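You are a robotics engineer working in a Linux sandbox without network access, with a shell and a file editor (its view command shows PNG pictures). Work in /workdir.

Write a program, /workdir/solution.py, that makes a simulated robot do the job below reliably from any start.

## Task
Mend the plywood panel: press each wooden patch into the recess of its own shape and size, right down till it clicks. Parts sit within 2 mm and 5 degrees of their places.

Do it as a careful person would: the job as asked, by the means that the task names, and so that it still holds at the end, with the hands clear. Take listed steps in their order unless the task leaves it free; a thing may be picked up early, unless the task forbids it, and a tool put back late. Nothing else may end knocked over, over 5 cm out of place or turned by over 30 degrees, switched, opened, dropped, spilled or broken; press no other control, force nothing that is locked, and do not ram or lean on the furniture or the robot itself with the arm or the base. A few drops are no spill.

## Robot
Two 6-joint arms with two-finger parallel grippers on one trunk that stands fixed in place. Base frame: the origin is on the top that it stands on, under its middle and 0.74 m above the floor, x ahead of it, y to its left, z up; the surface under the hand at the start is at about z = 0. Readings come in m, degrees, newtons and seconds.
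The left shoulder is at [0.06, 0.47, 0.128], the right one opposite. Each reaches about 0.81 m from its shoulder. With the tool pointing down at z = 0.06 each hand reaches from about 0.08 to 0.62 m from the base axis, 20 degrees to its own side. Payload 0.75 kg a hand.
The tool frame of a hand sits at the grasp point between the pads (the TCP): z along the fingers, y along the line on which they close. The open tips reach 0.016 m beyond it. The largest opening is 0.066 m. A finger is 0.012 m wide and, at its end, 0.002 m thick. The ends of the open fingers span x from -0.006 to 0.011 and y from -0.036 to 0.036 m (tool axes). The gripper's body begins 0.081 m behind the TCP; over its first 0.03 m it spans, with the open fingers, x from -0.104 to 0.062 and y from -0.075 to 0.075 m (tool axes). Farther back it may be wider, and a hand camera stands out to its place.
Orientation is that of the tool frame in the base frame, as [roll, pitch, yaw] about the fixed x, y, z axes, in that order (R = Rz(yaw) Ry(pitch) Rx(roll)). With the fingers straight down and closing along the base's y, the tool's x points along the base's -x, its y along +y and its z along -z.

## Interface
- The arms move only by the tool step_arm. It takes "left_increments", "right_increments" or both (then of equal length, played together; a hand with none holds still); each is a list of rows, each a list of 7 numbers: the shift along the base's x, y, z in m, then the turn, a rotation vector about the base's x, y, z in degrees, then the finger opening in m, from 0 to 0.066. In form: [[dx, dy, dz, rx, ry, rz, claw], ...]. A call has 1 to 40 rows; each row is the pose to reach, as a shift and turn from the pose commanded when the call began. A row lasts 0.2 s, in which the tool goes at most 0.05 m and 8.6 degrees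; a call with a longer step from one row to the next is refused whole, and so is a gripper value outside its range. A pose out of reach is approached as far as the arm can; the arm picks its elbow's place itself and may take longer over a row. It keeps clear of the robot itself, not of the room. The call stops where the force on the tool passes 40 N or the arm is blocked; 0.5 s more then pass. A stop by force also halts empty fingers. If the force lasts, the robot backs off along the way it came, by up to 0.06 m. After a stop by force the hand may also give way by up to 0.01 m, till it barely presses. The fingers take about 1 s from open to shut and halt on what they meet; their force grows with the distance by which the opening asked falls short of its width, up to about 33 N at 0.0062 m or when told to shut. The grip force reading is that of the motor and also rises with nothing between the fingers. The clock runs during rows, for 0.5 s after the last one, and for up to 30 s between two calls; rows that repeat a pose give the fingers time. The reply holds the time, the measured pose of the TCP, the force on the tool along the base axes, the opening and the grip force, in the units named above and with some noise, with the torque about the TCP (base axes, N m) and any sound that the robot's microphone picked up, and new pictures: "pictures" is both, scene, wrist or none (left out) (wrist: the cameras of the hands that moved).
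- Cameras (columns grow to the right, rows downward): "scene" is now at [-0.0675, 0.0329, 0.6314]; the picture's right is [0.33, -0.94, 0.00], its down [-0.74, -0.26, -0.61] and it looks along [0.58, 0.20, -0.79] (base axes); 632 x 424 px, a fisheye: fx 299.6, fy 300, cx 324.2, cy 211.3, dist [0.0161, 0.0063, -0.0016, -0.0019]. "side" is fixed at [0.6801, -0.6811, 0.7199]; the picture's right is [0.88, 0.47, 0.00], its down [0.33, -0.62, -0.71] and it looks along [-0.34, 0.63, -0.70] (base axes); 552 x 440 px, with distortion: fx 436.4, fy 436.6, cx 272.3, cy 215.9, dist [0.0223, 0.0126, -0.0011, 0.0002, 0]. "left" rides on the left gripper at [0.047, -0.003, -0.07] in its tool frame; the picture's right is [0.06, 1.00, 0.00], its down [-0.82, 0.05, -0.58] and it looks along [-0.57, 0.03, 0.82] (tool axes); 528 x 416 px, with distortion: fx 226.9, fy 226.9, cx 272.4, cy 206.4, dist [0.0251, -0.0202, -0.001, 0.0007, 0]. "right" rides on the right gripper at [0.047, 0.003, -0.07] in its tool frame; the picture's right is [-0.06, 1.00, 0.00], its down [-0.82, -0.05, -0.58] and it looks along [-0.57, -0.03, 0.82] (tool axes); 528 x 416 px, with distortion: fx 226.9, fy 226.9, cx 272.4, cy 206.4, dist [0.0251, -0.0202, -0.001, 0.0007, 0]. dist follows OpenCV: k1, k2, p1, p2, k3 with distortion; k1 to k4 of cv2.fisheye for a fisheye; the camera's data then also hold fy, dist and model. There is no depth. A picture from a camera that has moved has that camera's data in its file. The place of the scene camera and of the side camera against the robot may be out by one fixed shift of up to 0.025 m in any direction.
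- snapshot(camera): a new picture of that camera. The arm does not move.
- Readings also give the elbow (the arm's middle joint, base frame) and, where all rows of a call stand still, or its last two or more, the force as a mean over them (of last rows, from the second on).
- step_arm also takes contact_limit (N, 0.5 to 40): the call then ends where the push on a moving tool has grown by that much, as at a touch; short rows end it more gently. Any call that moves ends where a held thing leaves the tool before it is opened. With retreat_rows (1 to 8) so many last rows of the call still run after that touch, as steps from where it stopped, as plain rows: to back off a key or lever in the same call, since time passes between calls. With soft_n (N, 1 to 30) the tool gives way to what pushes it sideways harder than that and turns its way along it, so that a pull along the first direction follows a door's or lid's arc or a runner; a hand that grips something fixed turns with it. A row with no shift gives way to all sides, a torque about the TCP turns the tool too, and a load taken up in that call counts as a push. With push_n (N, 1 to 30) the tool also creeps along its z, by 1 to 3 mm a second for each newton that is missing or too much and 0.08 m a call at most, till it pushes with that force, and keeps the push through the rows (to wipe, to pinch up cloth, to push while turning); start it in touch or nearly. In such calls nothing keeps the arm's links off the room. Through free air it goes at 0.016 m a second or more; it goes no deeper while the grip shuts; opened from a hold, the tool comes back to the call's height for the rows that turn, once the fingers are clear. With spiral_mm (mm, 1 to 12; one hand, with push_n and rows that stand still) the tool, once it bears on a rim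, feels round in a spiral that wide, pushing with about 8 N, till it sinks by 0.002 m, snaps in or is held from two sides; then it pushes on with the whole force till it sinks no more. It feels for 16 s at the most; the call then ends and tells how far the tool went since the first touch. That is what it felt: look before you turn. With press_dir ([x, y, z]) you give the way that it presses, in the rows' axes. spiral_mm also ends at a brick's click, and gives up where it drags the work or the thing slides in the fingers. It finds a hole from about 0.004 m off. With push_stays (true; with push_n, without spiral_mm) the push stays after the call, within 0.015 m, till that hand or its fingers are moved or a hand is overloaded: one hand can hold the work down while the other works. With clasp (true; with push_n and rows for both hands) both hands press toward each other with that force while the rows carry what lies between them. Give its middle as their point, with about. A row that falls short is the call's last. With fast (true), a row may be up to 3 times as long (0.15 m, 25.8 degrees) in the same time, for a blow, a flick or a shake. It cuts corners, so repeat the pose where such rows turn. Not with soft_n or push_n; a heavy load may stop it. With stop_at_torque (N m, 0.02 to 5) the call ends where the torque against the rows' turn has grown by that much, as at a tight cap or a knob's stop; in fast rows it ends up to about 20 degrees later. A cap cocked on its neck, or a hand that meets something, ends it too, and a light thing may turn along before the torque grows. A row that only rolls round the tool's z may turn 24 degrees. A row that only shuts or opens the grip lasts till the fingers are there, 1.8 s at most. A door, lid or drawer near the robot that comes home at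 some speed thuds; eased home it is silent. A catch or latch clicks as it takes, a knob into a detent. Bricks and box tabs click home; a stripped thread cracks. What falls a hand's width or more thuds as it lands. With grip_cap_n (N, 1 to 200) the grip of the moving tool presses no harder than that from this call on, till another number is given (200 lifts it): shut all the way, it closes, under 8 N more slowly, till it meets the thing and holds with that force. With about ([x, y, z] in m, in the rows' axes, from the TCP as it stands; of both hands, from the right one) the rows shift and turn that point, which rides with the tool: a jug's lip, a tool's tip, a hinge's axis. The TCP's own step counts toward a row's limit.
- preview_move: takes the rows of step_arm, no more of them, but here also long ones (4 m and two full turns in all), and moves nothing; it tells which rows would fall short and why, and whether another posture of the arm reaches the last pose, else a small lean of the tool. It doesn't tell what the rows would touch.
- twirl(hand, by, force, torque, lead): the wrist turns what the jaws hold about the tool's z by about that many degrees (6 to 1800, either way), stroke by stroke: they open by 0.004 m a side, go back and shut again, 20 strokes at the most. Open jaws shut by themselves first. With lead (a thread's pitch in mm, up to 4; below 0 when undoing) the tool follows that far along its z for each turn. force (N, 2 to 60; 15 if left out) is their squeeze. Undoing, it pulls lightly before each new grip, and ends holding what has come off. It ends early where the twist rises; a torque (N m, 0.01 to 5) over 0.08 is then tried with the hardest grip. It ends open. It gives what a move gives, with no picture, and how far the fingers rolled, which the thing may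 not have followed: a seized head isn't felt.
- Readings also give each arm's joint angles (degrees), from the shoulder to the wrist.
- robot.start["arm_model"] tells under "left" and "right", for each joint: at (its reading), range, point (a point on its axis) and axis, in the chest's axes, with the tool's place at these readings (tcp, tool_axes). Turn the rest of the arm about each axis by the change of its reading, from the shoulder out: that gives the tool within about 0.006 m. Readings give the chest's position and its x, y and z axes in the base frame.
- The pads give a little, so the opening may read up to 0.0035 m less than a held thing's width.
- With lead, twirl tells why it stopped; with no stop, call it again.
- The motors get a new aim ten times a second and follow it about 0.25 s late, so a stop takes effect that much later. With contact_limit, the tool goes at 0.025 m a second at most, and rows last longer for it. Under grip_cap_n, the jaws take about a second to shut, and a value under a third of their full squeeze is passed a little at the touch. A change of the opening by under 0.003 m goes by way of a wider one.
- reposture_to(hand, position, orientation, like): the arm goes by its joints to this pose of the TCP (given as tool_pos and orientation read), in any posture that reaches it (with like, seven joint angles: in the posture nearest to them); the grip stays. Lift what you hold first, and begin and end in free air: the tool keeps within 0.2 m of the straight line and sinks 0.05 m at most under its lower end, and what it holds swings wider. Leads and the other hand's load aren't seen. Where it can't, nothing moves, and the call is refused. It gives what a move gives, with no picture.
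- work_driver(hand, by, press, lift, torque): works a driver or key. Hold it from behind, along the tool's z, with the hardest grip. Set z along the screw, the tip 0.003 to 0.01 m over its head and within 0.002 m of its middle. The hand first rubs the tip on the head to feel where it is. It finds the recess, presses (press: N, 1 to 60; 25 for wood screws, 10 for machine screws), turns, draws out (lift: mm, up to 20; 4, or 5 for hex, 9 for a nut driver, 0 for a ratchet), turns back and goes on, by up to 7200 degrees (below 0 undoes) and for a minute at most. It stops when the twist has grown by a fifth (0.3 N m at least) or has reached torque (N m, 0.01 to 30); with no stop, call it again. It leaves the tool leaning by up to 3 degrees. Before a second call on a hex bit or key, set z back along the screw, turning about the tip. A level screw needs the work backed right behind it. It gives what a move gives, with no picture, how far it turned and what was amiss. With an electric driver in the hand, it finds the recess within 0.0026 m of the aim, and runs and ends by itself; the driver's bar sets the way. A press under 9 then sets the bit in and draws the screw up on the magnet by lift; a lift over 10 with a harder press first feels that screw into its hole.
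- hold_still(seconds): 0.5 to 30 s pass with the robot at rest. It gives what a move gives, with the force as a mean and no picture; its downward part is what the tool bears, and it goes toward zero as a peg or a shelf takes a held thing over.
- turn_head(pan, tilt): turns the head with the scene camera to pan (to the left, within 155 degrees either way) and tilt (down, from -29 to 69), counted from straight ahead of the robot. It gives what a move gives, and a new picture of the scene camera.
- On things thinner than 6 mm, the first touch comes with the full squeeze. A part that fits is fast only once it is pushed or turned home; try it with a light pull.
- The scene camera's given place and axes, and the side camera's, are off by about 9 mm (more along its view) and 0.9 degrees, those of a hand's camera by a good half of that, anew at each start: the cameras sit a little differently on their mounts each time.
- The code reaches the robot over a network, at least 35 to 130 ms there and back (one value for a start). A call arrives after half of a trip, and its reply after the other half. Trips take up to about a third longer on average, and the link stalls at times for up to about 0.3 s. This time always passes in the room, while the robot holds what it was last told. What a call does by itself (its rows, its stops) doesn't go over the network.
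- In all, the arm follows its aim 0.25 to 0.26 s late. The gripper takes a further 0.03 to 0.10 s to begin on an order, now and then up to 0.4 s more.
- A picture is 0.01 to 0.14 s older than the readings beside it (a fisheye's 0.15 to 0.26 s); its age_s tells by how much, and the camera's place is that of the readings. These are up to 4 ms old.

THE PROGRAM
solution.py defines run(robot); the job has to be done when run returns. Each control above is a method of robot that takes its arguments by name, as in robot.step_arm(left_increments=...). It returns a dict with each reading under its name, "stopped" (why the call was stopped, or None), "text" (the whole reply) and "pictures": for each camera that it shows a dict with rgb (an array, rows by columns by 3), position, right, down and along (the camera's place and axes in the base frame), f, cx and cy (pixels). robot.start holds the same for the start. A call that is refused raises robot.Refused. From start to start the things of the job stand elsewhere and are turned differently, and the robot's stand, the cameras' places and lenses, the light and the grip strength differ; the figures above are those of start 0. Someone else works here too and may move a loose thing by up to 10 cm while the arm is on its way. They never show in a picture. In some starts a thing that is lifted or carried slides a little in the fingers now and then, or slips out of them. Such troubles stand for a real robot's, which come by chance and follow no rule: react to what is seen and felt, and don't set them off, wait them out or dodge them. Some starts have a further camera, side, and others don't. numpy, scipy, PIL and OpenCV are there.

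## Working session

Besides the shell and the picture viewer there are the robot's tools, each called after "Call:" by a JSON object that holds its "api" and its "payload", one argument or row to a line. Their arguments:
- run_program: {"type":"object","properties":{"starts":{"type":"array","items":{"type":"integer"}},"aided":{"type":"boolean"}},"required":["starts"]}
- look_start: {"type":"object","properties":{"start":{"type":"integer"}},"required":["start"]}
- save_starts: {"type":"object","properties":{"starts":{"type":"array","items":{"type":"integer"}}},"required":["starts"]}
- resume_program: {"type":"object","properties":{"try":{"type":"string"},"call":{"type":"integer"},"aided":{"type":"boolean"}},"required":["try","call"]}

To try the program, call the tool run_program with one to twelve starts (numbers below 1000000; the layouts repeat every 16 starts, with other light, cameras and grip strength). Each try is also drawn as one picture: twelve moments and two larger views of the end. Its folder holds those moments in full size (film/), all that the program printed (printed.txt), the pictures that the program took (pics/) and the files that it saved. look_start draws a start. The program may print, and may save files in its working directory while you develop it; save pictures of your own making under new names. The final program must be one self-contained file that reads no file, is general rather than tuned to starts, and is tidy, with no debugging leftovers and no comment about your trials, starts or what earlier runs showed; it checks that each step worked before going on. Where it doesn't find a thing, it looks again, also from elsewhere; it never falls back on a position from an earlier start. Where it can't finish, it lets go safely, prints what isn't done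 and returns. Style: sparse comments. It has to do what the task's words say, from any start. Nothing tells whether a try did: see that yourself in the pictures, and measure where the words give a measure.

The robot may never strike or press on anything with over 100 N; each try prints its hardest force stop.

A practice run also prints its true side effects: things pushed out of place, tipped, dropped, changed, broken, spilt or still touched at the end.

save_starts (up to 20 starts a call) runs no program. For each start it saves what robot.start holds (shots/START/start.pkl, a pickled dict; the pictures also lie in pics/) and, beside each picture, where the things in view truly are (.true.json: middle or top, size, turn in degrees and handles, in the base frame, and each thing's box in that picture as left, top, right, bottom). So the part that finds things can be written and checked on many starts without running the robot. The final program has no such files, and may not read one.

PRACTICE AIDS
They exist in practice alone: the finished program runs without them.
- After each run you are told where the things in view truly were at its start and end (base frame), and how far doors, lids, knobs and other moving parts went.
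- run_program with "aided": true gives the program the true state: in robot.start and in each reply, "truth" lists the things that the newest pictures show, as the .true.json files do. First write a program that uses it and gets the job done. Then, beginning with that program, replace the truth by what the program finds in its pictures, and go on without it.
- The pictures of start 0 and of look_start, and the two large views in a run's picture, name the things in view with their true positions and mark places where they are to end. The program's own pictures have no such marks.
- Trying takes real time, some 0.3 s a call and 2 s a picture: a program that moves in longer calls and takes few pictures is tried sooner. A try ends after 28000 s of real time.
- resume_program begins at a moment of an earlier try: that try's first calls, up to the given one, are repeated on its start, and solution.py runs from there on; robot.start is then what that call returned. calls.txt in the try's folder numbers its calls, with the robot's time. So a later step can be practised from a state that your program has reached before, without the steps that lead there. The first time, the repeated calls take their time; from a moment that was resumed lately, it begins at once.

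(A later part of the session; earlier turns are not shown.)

View /workdir/pics/m_scene0.png

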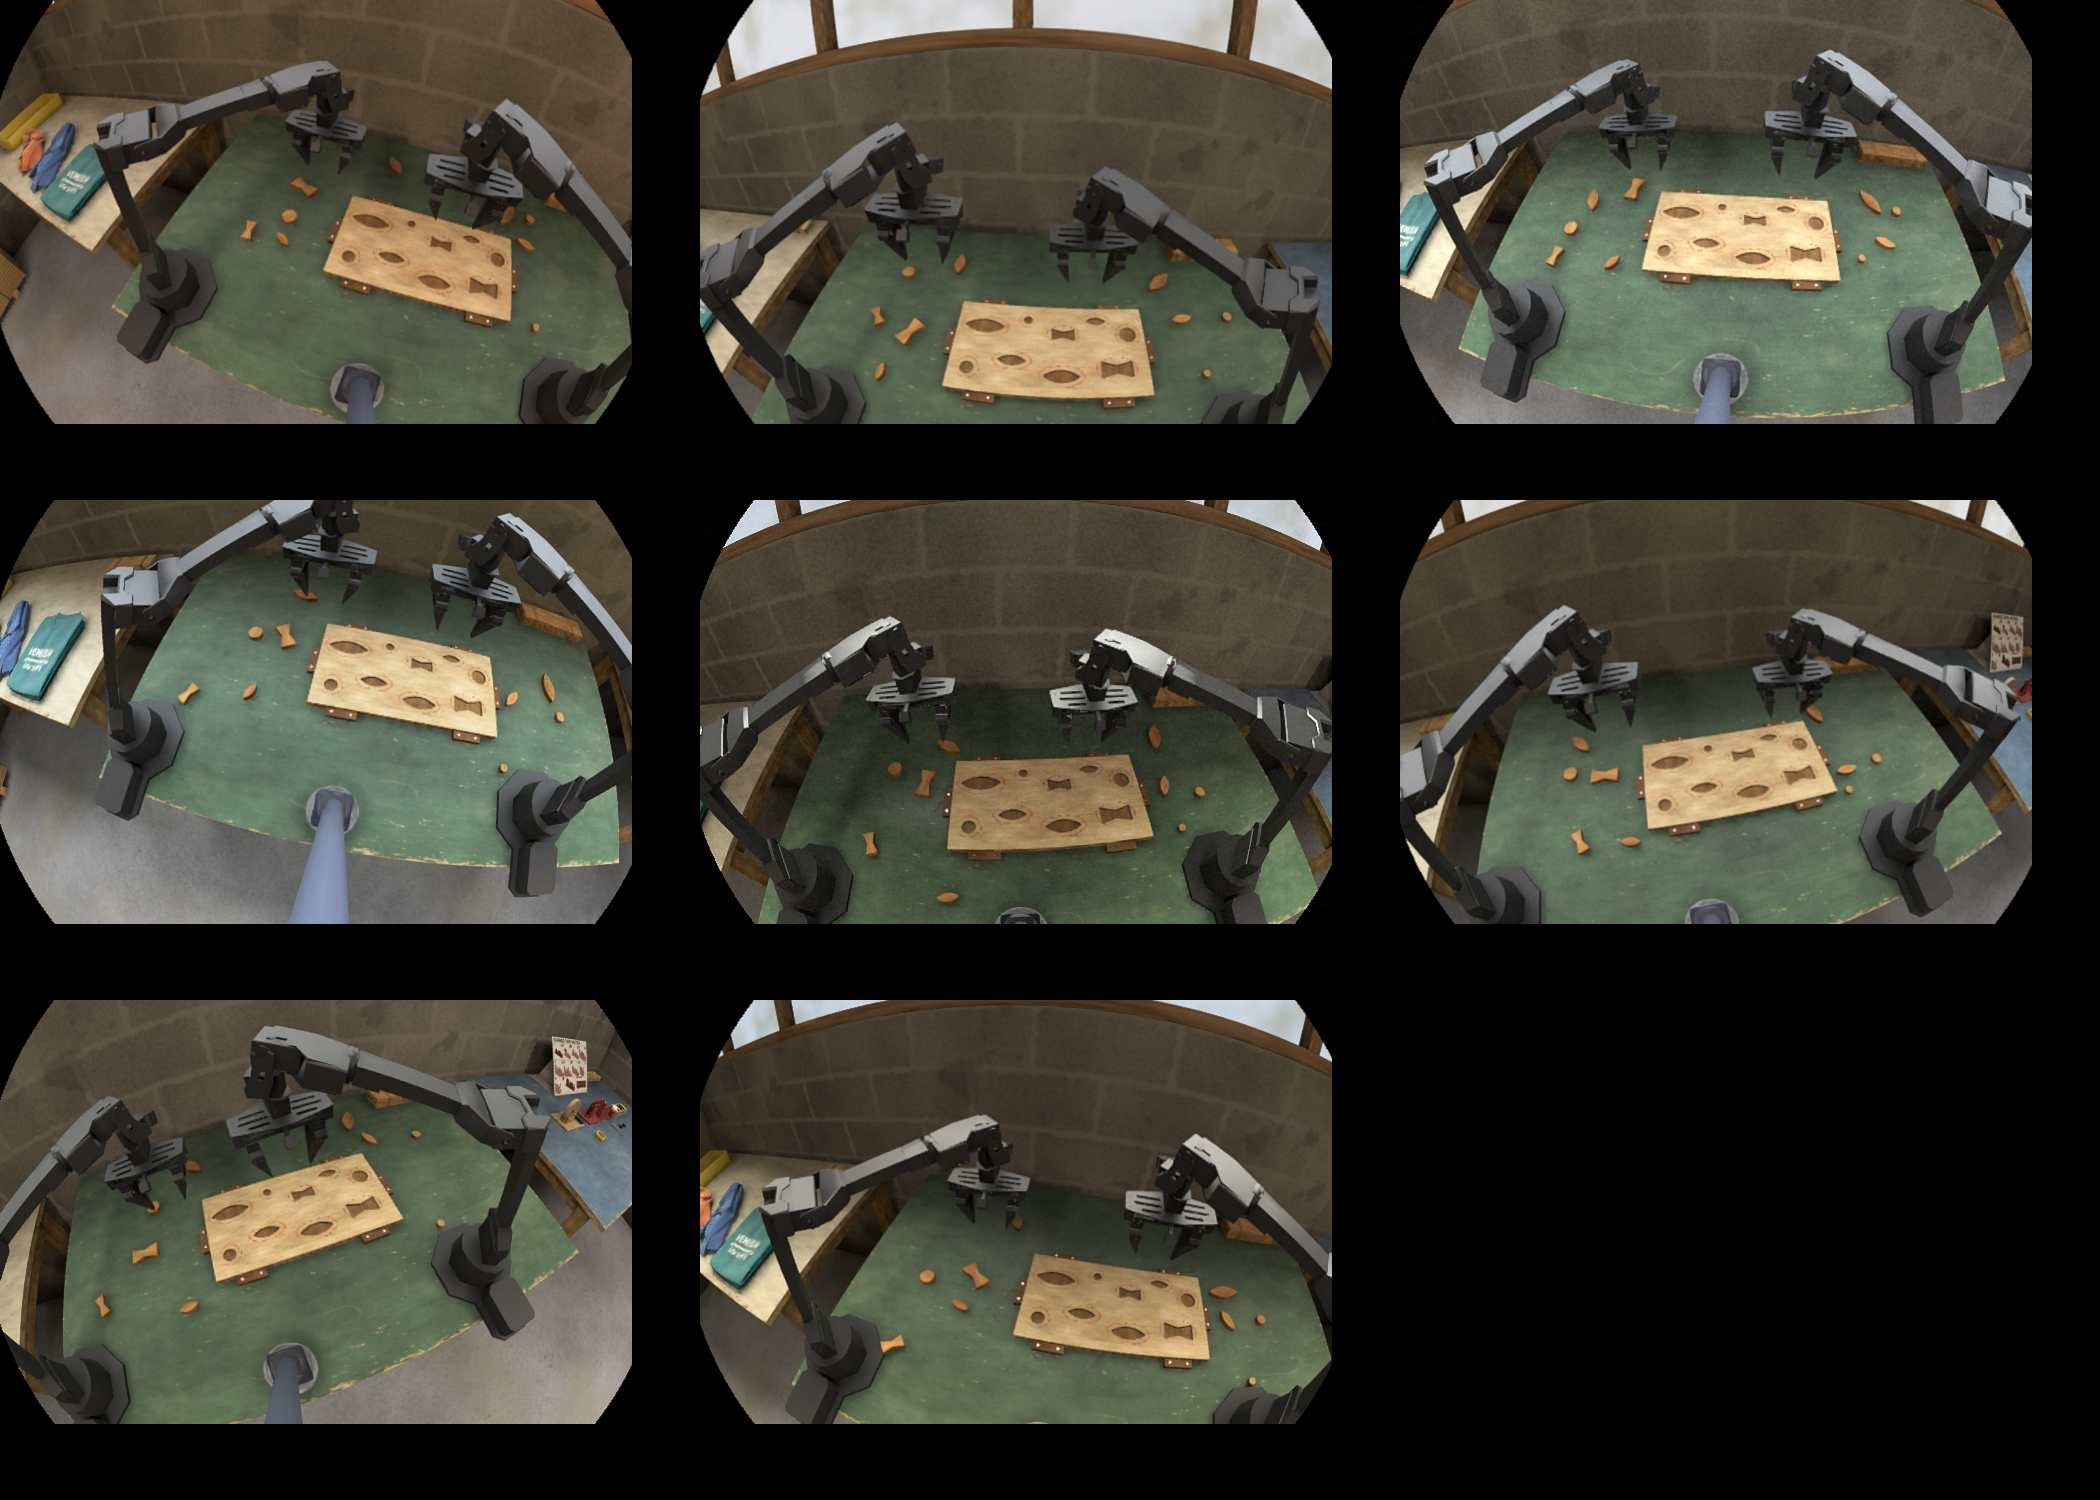

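View /workdir/pics/m_right1.png

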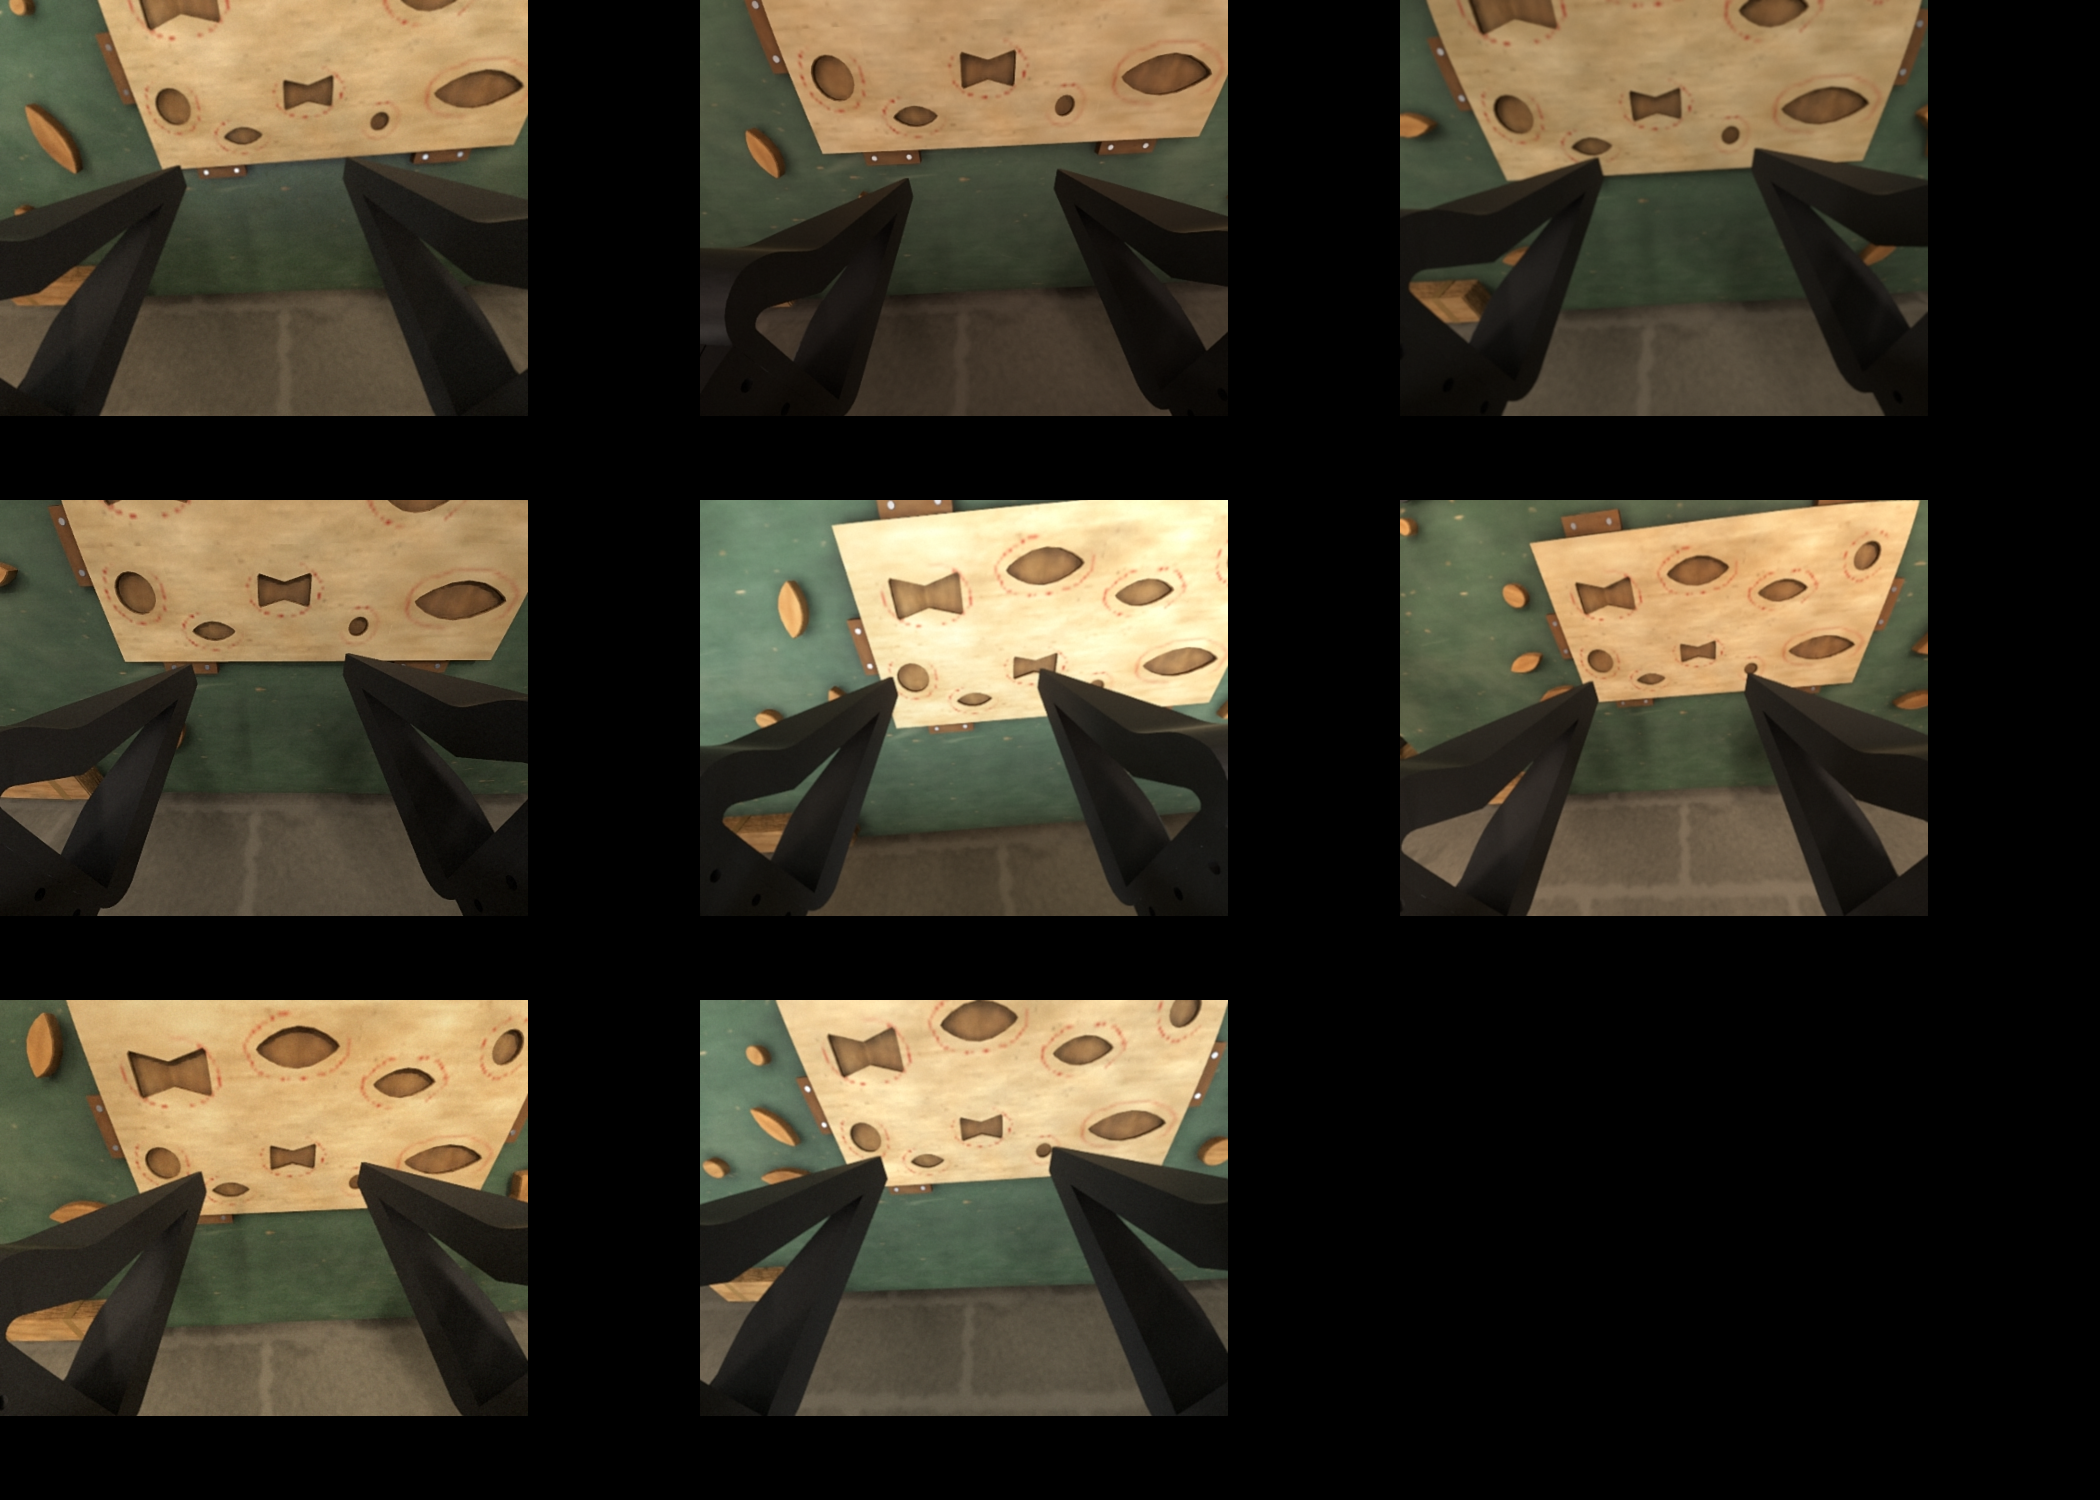

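Call:
{"api": "look_start", "payload": {
  "start": 14
}}

```text
time_s: 0.0
left_tool_pos: [0.3383, 0.3367, 0.292]
left_orientation: [179.9, -0.3, 180.0]
left_force: [0.8, -0.2, 0.0]
left_ft_torque: [-0.03, 0.03, -0.04]
left_opening: 0.0661
left_grasp_force: 0.0
left_joint angles: [25.6, -8.3, 0.0, 87.2, 0.0, 101.6, 25.5]
left_elbow: [0.074, 0.4631, 0.433]
right_tool_pos: [0.2876, -0.0343, 0.2127]
right_orientation: [-179.3, -0.4, -179.9]
right_force: [-0.5, -1.5, -0.1]
right_ft_torque: [-0.01, 0.02, 0.01]
right_opening: 0.0661
right_grasp_force: 0.1
right_joint angles: [62.4, 29.4, 0.0, 50.6, 0.1, 100.8, 62.3]
right_elbow: [0.1521, -0.2939, 0.36]
chest position: [0.0001, -0.0002, 0.128]
chest axes: [[1.0, -0.0004, 0.0], [0.0004, 1.0, 0.0], [0.0, 0.0, 1.0]]
head pan, tilt: [18.0, 62.6]
pictures: runs/002_start14/pics/000_scene.png, runs/002_start14/pics/000_right.png, runs/002_start14/pics/000_left.png, runs/002_start14/pics/000_side.png
```

```bash
cd /workdir; python3 -c "
from PIL import Image
import pickle,numpy as np
from scipy.spatial.transform import Rotation as R
for s in range(16):
    d=pickle.load(open(f'shots/{s}/start.pkl','rb'))
    for h in ['left','right']:
        p=d['pictures'][h]; Rt=R.from_euler('xyz',d[h+'_orientation'],degrees=True).as_matrix()
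        print(s,h,np.round(Rt.T@(p['position']-d[h+'_tool_pos']),4),np.round(Rt.T@p['right'],3),np.round(Rt.T@p['along'],3),p['f'],p['cx'],p['cy'],p['dist'])
d=pickle.load(open(f'shots/14/start.pkl','rb'))
Image.fromarray(d['pictures']['right']['rgb'][:240]).resize((528*3,240*3),Image.BICUBIC).save('pics/z.png')
"
```

```text
0 left [ 0.0479 -0.0029 -0.0705] [ 0.06   0.998 -0.001] [-0.574  0.035  0.818] 226.9 272.4 206.4 [ 0.0251 -0.0202 -0.001   0.0007  0.    ]
0 right [ 0.048   0.0032 -0.0698] [-0.06   0.998 -0.002] [-0.573 -0.033  0.819] 226.9 272.4 206.4 [ 0.0251 -0.0202 -0.001   0.0007  0.    ]
1 left [ 0.0478 -0.0031 -0.0706] [0.061 0.998 0.001] [-0.573  0.034  0.819] 226.9 272.4 206.4 [ 0.0251 -0.0202 -0.001   0.0007  0.    ]
1 right [ 0.0479  0.0032 -0.0696] [-0.059  0.998  0.001] [-0.574 -0.035  0.818] 226.9 272.4 206.4 [ 0.0251 -0.0202 -0.001   0.0007  0.    ]
2 left [ 0.0477 -0.0025 -0.0704] [0.059 0.998 0.001] [-0.575  0.033  0.818] 226.9 272.4 206.4 [ 0.0251 -0.0202 -0.001   0.0007  0.    ]
2 right [ 0.0475  0.0037 -0.0696] [-0.06   0.998  0.001] [-0.575 -0.036  0.818] 226.9 272.4 206.4 [ 0.0251 -0.0202 -0.001   0.0007  0.    ]
3 left [ 0.0472 -0.0033 -0.0704] [0.059 0.998 0.001] [-0.575  0.033  0.818] 226.9 272.4 206.4 [ 0.0251 -0.0202 -0.001   0.0007  0.    ]
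3 right [ 0.0476  0.0022 -0.0697] [-0.06   0.998  0.001] [-0.575 -0.035  0.818] 226.9 272.4 206.4 [ 0.0251 -0.0202 -0.001   0.0007  0.    ]
4 left [ 0.0467 -0.0025 -0.0704] [ 0.06   0.998 -0.001] [-0.574  0.036  0.818] 226.9 272.4 206.4 [ 0.0251 -0.0202 -0.001   0.0007  0.    ]
4 right [ 0.0463  0.0029 -0.0697] [-0.059  0.998 -0.002] [-0.574 -0.033  0.818] 226.9 272.4 206.4 [ 0.0251 -0.0202 -0.001   0.0007  0.    ]
5 left [ 0.0465 -0.003  -0.0706] [0.061 0.998 0.001] [-0.573  0.035  0.819] 226.9 272.4 206.4 [ 0.0251 -0.0202 -0.001   0.0007  0.    ]
5 right [ 0.0471  0.0019 -0.0698] [-0.057  0.998  0.001] [-0.572 -0.033  0.819] 226.9 272.4 206.4 [ 0.0251 -0.0202 -0.001   0.0007  0.    ]
6 left [ 0.0476 -0.0027 -0.0705] [ 0.059  0.998 -0.001] [-0.574  0.034  0.818] 226.9 272.4 206.4 [ 0.0251 -0.0202 -0.001   0.0007  0.    ]
6 right [ 0.0486  0.0034 -0.0689] [-0.061  0.998 -0.001] [-0.574 -0.034  0.818] 226.9 272.4 206.4 [ 0.0251 -0.0202 -0.001   0.0007  0.    ]
7 left [ 0.047  -0.0027 -0.0703] [ 0.06   0.998 -0.   ] [-0.574  0.035  0.818] 226.9 272.4 206.4 [ 0.0251 -0.0202 -0.001   0.0007  0.    ]
7 right [ 0.0467  0.0025 -0.0699] [-0.061  0.998 -0.002] [-0.573 -0.033  0.819] 226.9 272.4 206.4 [ 0.0251 -0.0202 -0.001   0.0007  0.    ]
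8 left [ 0.0478 -0.0026 -0.0707] [ 0.06   0.998 -0.   ] [-0.574  0.035  0.818] 226.9 272.4 206.4 [ 0.0251 -0.0202 -0.001   0.0007  0.    ]
8 right [ 0.0474  0.0036 -0.0695] [-0.059  0.998 -0.   ] [-0.574 -0.034  0.818] 226.9 272.4 206.4 [ 0.0251 -0.0202 -0.001   0.0007  0.    ]
9 left [ 0.048  -0.0026 -0.0704] [ 0.061  0.998 -0.001] [-0.574  0.036  0.818] 226.9 272.4 206.4 [ 0.0251 -0.0202 -0.001   0.0007  0.    ]
9 right [ 0.0476  0.0037 -0.0699] [-0.06   0.998 -0.001] [-0.573 -0.033  0.819] 226.9 272.4 206.4 [ 0.0251 -0.0202 -0.001   0.0007  0.    ]
10 left [ 0.0471 -0.0027 -0.0706] [ 0.06   0.998 -0.   ] [-0.574  0.035  0.818] 226.9 272.4 206.4 [ 0.0251 -0.0202 -0.001   0.0007  0.    ]
10 right [ 0.0466  0.0032 -0.0697] [-0.06   0.998  0.   ] [-0.574 -0.034  0.818] 226.9 272.4 206.4 [ 0.0251 -0.0202 -0.001   0.0007  0.    ]
11 left [ 0.0476 -0.0032 -0.0707] [ 0.06   0.998 -0.002] [-0.574  0.037  0.818] 226.9 272.4 206.4 [ 0.0251 -0.0202 -0.001   0.0007  0.    ]
11 right [ 0.0479  0.0025 -0.0696] [-0.06   0.998 -0.002] [-0.574 -0.033  0.818] 226.9 272.4 206.4 [ 0.0251 -0.0202 -0.001   0.0007  0.    ]
12 left [ 0.048  -0.0029 -0.0705] [0.059 0.998 0.001] [-0.573  0.033  0.819] 226.9 272.4 206.4 [ 0.0251 -0.0202 -0.001   0.0007  0.    ]
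12 right [ 0.0475  0.003  -0.0699] [-0.06   0.998  0.001] [-0.573 -0.036  0.819] 226.9 272.4 206.4 [ 0.0251 -0.0202 -0.001   0.0007  0.    ]
13 left [ 0.0466 -0.0023 -0.0708] [0.061 0.998 0.002] [-0.573  0.034  0.818] 226.9 272.4 206.4 [ 0.0251 -0.0202 -0.001   0.0007  0.    ]
13 right [ 0.0467  0.0026 -0.0699] [-0.059  0.998  0.001] [-0.573 -0.035  0.819] 226.9 272.4 206.4 [ 0.0251 -0.0202 -0.001   0.0007  0.    ]
14 left [ 0.0467 -0.0024 -0.0707] [ 0.058  0.998 -0.002] [-0.572  0.035  0.819] 226.9 272.4 206.4 [ 0.0251 -0.0202 -0.001   0.0007  0.    ]
14 right [ 0.0463  0.0025 -0.0697] [-0.062  0.998 -0.002] [-0.573 -0.034  0.819] 226.9 272.4 206.4 [ 0.0251 -0.0202 -0.001   0.0007  0.    ]
15 left [ 0.0469 -0.0027 -0.0707] [0.058 0.998 0.001] [-0.574  0.032  0.818] 226.9 272.4 206.4 [ 0.0251 -0.0202 -0.001   0.0007  0.    ]
15 right [ 0.0465  0.0027 -0.0696] [-0.062  0.998  0.001] [-0.573 -0.036  0.819] 226.9 272.4 206.4 [ 0.0251 -0.0202 -0.001   0.0007  0.    ]
```

View /workdir/pics/z.png

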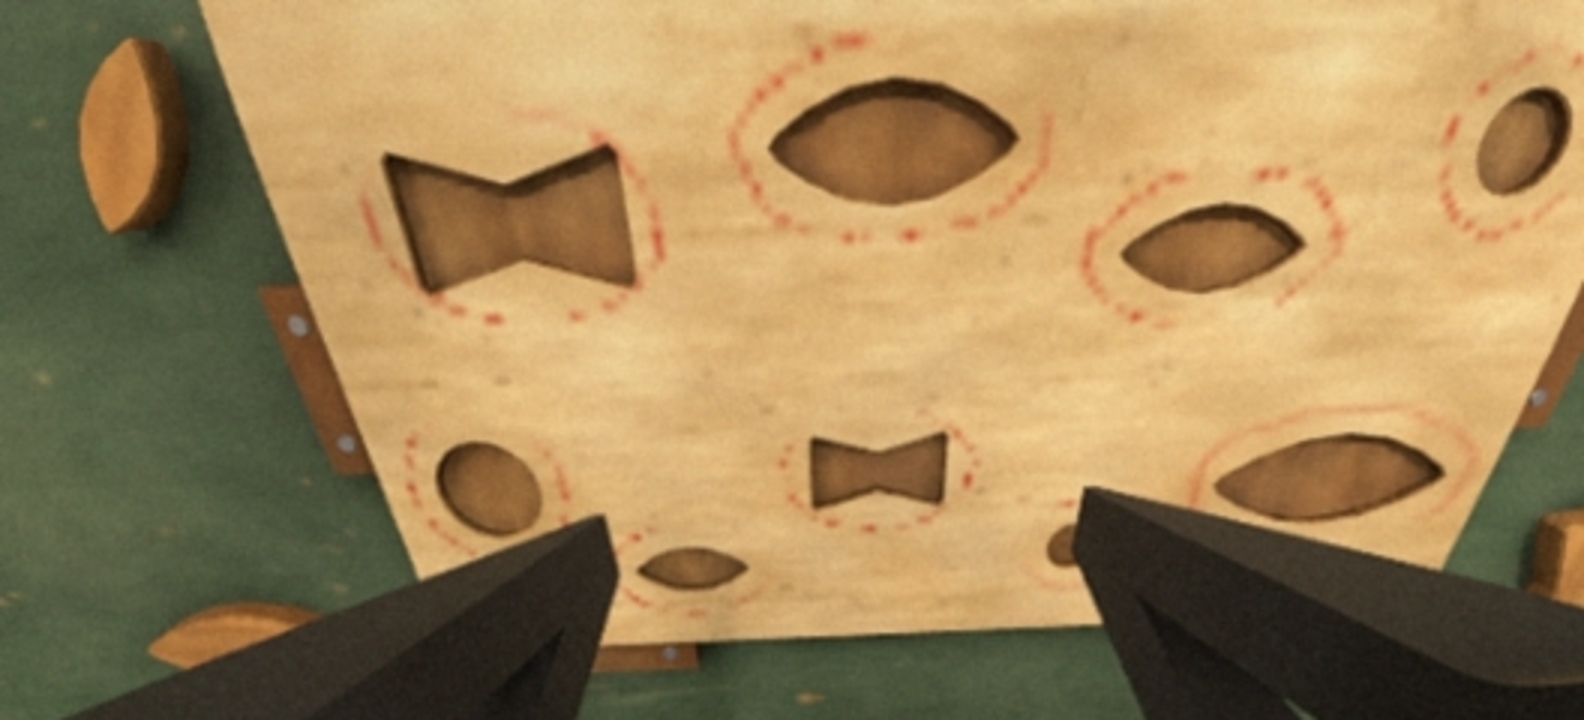

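View /workdir/runs/002_start14/pics/000_side.png

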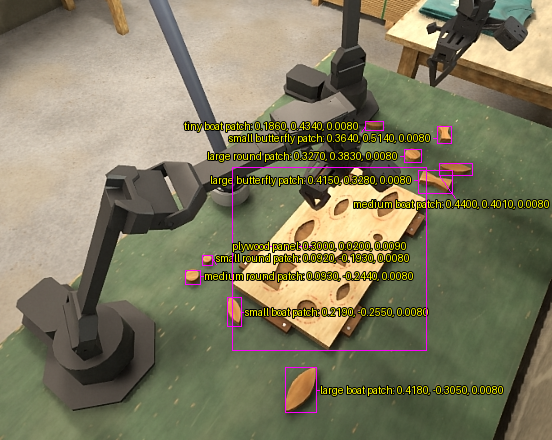

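```bash
cd /workdir; cat > solution.py <<'E'
import numpy as np, pickle, time, os
from scipy.spatial.transform import Rotation as Rot
LOG=[]
def down(yaw): return Rot.from_euler('xyz',[180,0,180+yaw],degrees=True)
class B:
    def __init__(s,robot): s.r=robot; s.last=robot.start
    def pose(s,h): return np.array(s.last[h+'_tool_pos']),Rot.from_euler('xyz',s.last[h+'_orientation'],degrees=True)
    def call(s,name,**k):
        r=getattr(s.r,name)(**k); LOG.append((name,k,dict(r)))
        if 'left_tool_pos' in r or 'right_tool_pos' in r: s.last={**s.last,**r}
        return r
    def go(s,h,p,R,claw=0.066,v=0.03,**k):
        p0,R0=s.pose(h); d=np.array(p)-p0; w=(R*R0.inv()).as_rotvec(degrees=True)
        n=int(max(1,np.ceil(np.linalg.norm(d)/v),np.ceil(np.linalg.norm(w)/8)))
        rows=[list(d*(i+1)/n)+list(w*(i+1)/n)+[claw] for i in range(n)]
        rows.append(rows[-1])
        r=s.call('step_arm',**{h+'_increments':rows},**k)
        p1,R1=s.pose(h)
        print(h,r['time_s'],'d',np.round(d*1e3,1),'err',np.round((p1-p)*1e3,1),np.round((R1*R.inv()).as_rotvec(degrees=True),1),r[h+'_force'],r['stopped'])
        return r
def run(robot):
    print(os.getcwd(),os.listdir('.'),os.cpu_count())
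    b=B(robot); LOG.append(('start',{},dict(robot.start)))
    print(robot.start.get('truth'))
    try:
        b.go('left',[0.25,0.42,0.25],down(0))
        for h,sg in (('right',-1),('left',1)):
            for p,yaw in [((0.30,-0.08+sg*0.1,0.2),0),((0.30,-0.08+sg*0.15,0.12),0),((0.30,-0.08+sg*0.15,0.12),-sg*45),((0.30,-0.08+sg*0.15,0.12),-sg*90),((0.35,-0.08+sg*0.3,0.2),-sg*90),((0.35,-0.08+sg*0.45,0.2),-sg*90),((0.55,-0.08+sg*0.3,0.15),-sg*120),((0.40,-0.08+sg*0.15,0.06),-sg*90),((0.30,-0.08+sg*0.05,0.06),-sg*90),((0.30,-0.08+sg*0.05,0.1),0),((0.30,-0.08+sg*0.05,0.1),sg*90)]:
                b.go(h,p,down(yaw)); b.go(h,p,down(yaw)); r=b.go(h,p,down(yaw),pictures='wrist')
            print(r['text'])
            p=np.array([0.33,-0.08+sg*0.15,0.08]);R=down(-sg*90)
            b.go(h,p,down(0));b.go(h,p,R)
            for c in (0.04,0.02,0.0): 
                r=b.call('step_arm',**{h+'_increments':[[0,0,0,0,0,0,c]]*2},pictures='wrist'); print(r[h+'_opening'],r[h+'_grasp_force'])
            for ax in (0,1):
                for d in (1,1,1,1,1,1,-1,-1,-1,-1,-1,-1,-1,-1):
                    row=[0]*6+[0.066]; row[ax]=d*0.002
                    r=b.call('step_arm',**{h+'_increments':[row,row]},pictures='wrist'); print(row,r[h+'_tool_pos'],r[h+'_orientation'],r[h+'_force'],r[h+'_joint angles'])
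            b.go(h,[0.25,0.42*sg,0.25],down(0))
        for pan in (0,40,-40):
            r=b.call('turn_head',pan=pan,tilt=55)
        print(r['text'])
        print(b.call('snapshot',camera='left')['text'])
        print(b.call('preview_move',left_increments=[[0.05,-0.55,-0.22,0,0,0,0.05]])['text'])
    finally:
        pickle.dump(LOG,open('log.pkl','wb'))
E
```

```text
(no output)
```

Call:
{"api": "run_program", "payload": {
  "starts": [0],
  "aided": true
}}

```text
start 0: the program ran to its end; ended at 180 s after 140 calls; force stops 0; side effects: none; picture: runs/003_start0/film.png
truly, at the start (base frame, m): large boat patch middle [0.564, -0.307, 0.008], turned -31.0 degrees; small round patch middle [0.23, -0.389, 0.008], turned -51.0 degrees; small butterfly patch middle [0.275, 0.369, 0.008], turned 8.0 degrees; tiny boat patch middle [0.28, 0.276, 0.008], turned -122.0 degrees; large round patch middle [0.351, 0.288, 0.008], turned -70.0 degrees; medium round patch middle [0.574, -0.389, 0.008], turned 75.0 degrees; small boat patch middle [0.473, -0.365, 0.008], turned -111.0 degrees; medium boat patch middle [0.641, 0.06, 0.008], turned -147.0 degrees; large butterfly patch middle [0.462, 0.292, 0.008], turned 68.0 degrees; plywood panel middle [0.35, -0.08, 0.009], turned -90.0 degrees
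truly, at the end (base frame, m): large boat patch middle [0.564, -0.307, 0.008], turned -31.0 degrees; small round patch middle [0.23, -0.389, 0.008], turned -51.0 degrees; small butterfly patch middle [0.275, 0.369, 0.008], turned 8.0 degrees; tiny boat patch middle [0.28, 0.276, 0.008], turned -122.0 degrees; large round patch middle [0.351, 0.288, 0.008], turned -70.0 degrees; medium round patch middle [0.574, -0.389, 0.008], turned 75.0 degrees; small boat patch middle [0.473, -0.365, 0.008], turned -111.0 degrees; medium boat patch middle [0.641, 0.06, 0.008], turned -147.0 degrees; large butterfly patch middle [0.462, 0.292, 0.008], turned 68.0 degrees; plywood panel middle [0.35, -0.08, 0.009], turned -90.0 degrees
, 2.5, 76.6, -35.9]
[0, 0.002, 0, 0, 0, 0, 0.066] [0.3253, 0.0776, 0.0803] [-176.5, -0.6, 89.7] [8.8, -14.6, -1.4] [54.9, 28.3, 0.0, 78.1, 2.5, 76.2, -36.1]
[0, 0.002, 0, 0, 0, 0, 0.066] [0.326, 0.0797, 0.0807] [-176.5, -0.6, 89.7] [12.6, -18.4, -0.1] [54.7, 28.0, 0.0, 78.5, 2.5, 76.1, -36.3]
[0, 0.002, 0, 0, 0, 0, 0.066] [0.3258, 0.0819, 0.081] [-176.5, -0.6, 89.7] [11.4, -17.0, 0.7] [54.5, 27.6, 0.0, 79.0, 2.5, 75.9, -36.5]
[0, -0.002, 0, 0, 0, 0, 0.066] [0.3258, 0.082, 0.0812] [-176.5, -0.6, 89.7] [4.1, -5.0, -4.4] [54.5, 27.6, 0.0, 79.1, 2.6, 75.9, -36.5]
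[0, -0.002, 0, 0, 0, 0, 0.066] [0.3266, 0.0812, 0.0826] [-176.6, -0.4, 89.7] [-4.2, 6.0, -5.6] [54.5, 27.6, 0.0, 78.8, 2.6, 76.0, -36.5]
[0, -0.002, 0, 0, 0, 0, 0.066] [0.3274, 0.079, 0.0855] [-176.8, -0.1, 89.7] [-5.8, 9.6, -5.4] [54.6, 27.5, 0.0, 78.2, 2.6, 76.3, -36.4]
[0, -0.002, 0, 0, 0, 0, 0.066] [0.3269, 0.0775, 0.0874] [-177.0, 0.1, 89.7] [-5.9, 10.3, -5.1] [54.7, 27.5, 0.0, 77.9, 2.6, 76.4, -36.2]
[0, -0.002, 0, 0, 0, 0, 0.066] [0.3265, 0.0754, 0.0894] [-177.1, 0.3, 89.7] [-8.9, 12.7, -4.5] [54.9, 27.5, 0.0, 77.5, 2.6, 76.5, -36.1]
[0, -0.002, 0, 0, 0, 0, 0.066] [0.3272, 0.0736, 0.0927] [-177.3, 0.5, 89.7] [-9.1, 14.6, -3.5] [55.0, 27.5, 0.0, 76.8, 2.6, 76.8, -36.0]
[0, -0.002, 0, 0, 0, 0, 0.066] [0.3273, 0.0702, 0.0949] [-177.5, 0.8, 89.7] [-10.2, 16.2, -3.7] [55.2, 27.7, 0.0, 76.0, 2.6, 77.1, -35.7]
[0, -0.002, 0, 0, 0, 0, 0.066] [0.3277, 0.069, 0.0943] [-177.4, 0.7, 89.8] [-10.6, 15.2, -3.6] [55.2, 28.0, 0.0, 75.7, 2.6, 77.2, -35.6]
left 175.0 d [-77.7 351.  155.7] err [ 1.  -6.9  4.2] [ 0.9  0.3 -0.4] [5.1, -2.9, 0.2] None
time_s: 179.8
left_tool_pos: [0.2506, 0.4135, 0.2544]
left_orientation: [179.1, -0.3, 179.6]
left_force: [4.4, -2.2, -0.4]
left_ft_torque: [-0.15, -0.26, 0.0]
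left_opening: 0.066
left_grasp_force: 0.1
left_joint angles: [17.3, -29.7, 0.0, 112.9, -0.8, 97.5, 16.8]
left_elbow: [-0.0329, 0.4993, 0.4181]
right_tool_pos: [0.2502, -0.4206, 0.2563]
right_orientation: [-178.1, 0.5, -179.7]
right_force: [0.5, -0.1, 0.9]
right_ft_torque: [0.0, 0.0, 0.01]
right_opening: 0.0655
right_grasp_force: 0.0
right_joint angles: [16.6, -30.4, 0.0, 113.0, -2.0, 97.6, 16.0]
right_elbow: [-0.0359, -0.499, 0.417]
chest position: [-0.0001, 0.0, 0.128]
chest axes: [[1.0, 0.0, 0.0], [0.0, 1.0, 0.0], [0.0, 0.0, 1.0]]
head pan, tilt: [-40.0, 55.1]
taken
left hand would fall short: row 1 (row 1: the arm is stretched; short by 0.067 m and 0.0 degrees; no clear posture reaches the last pose from here)
```

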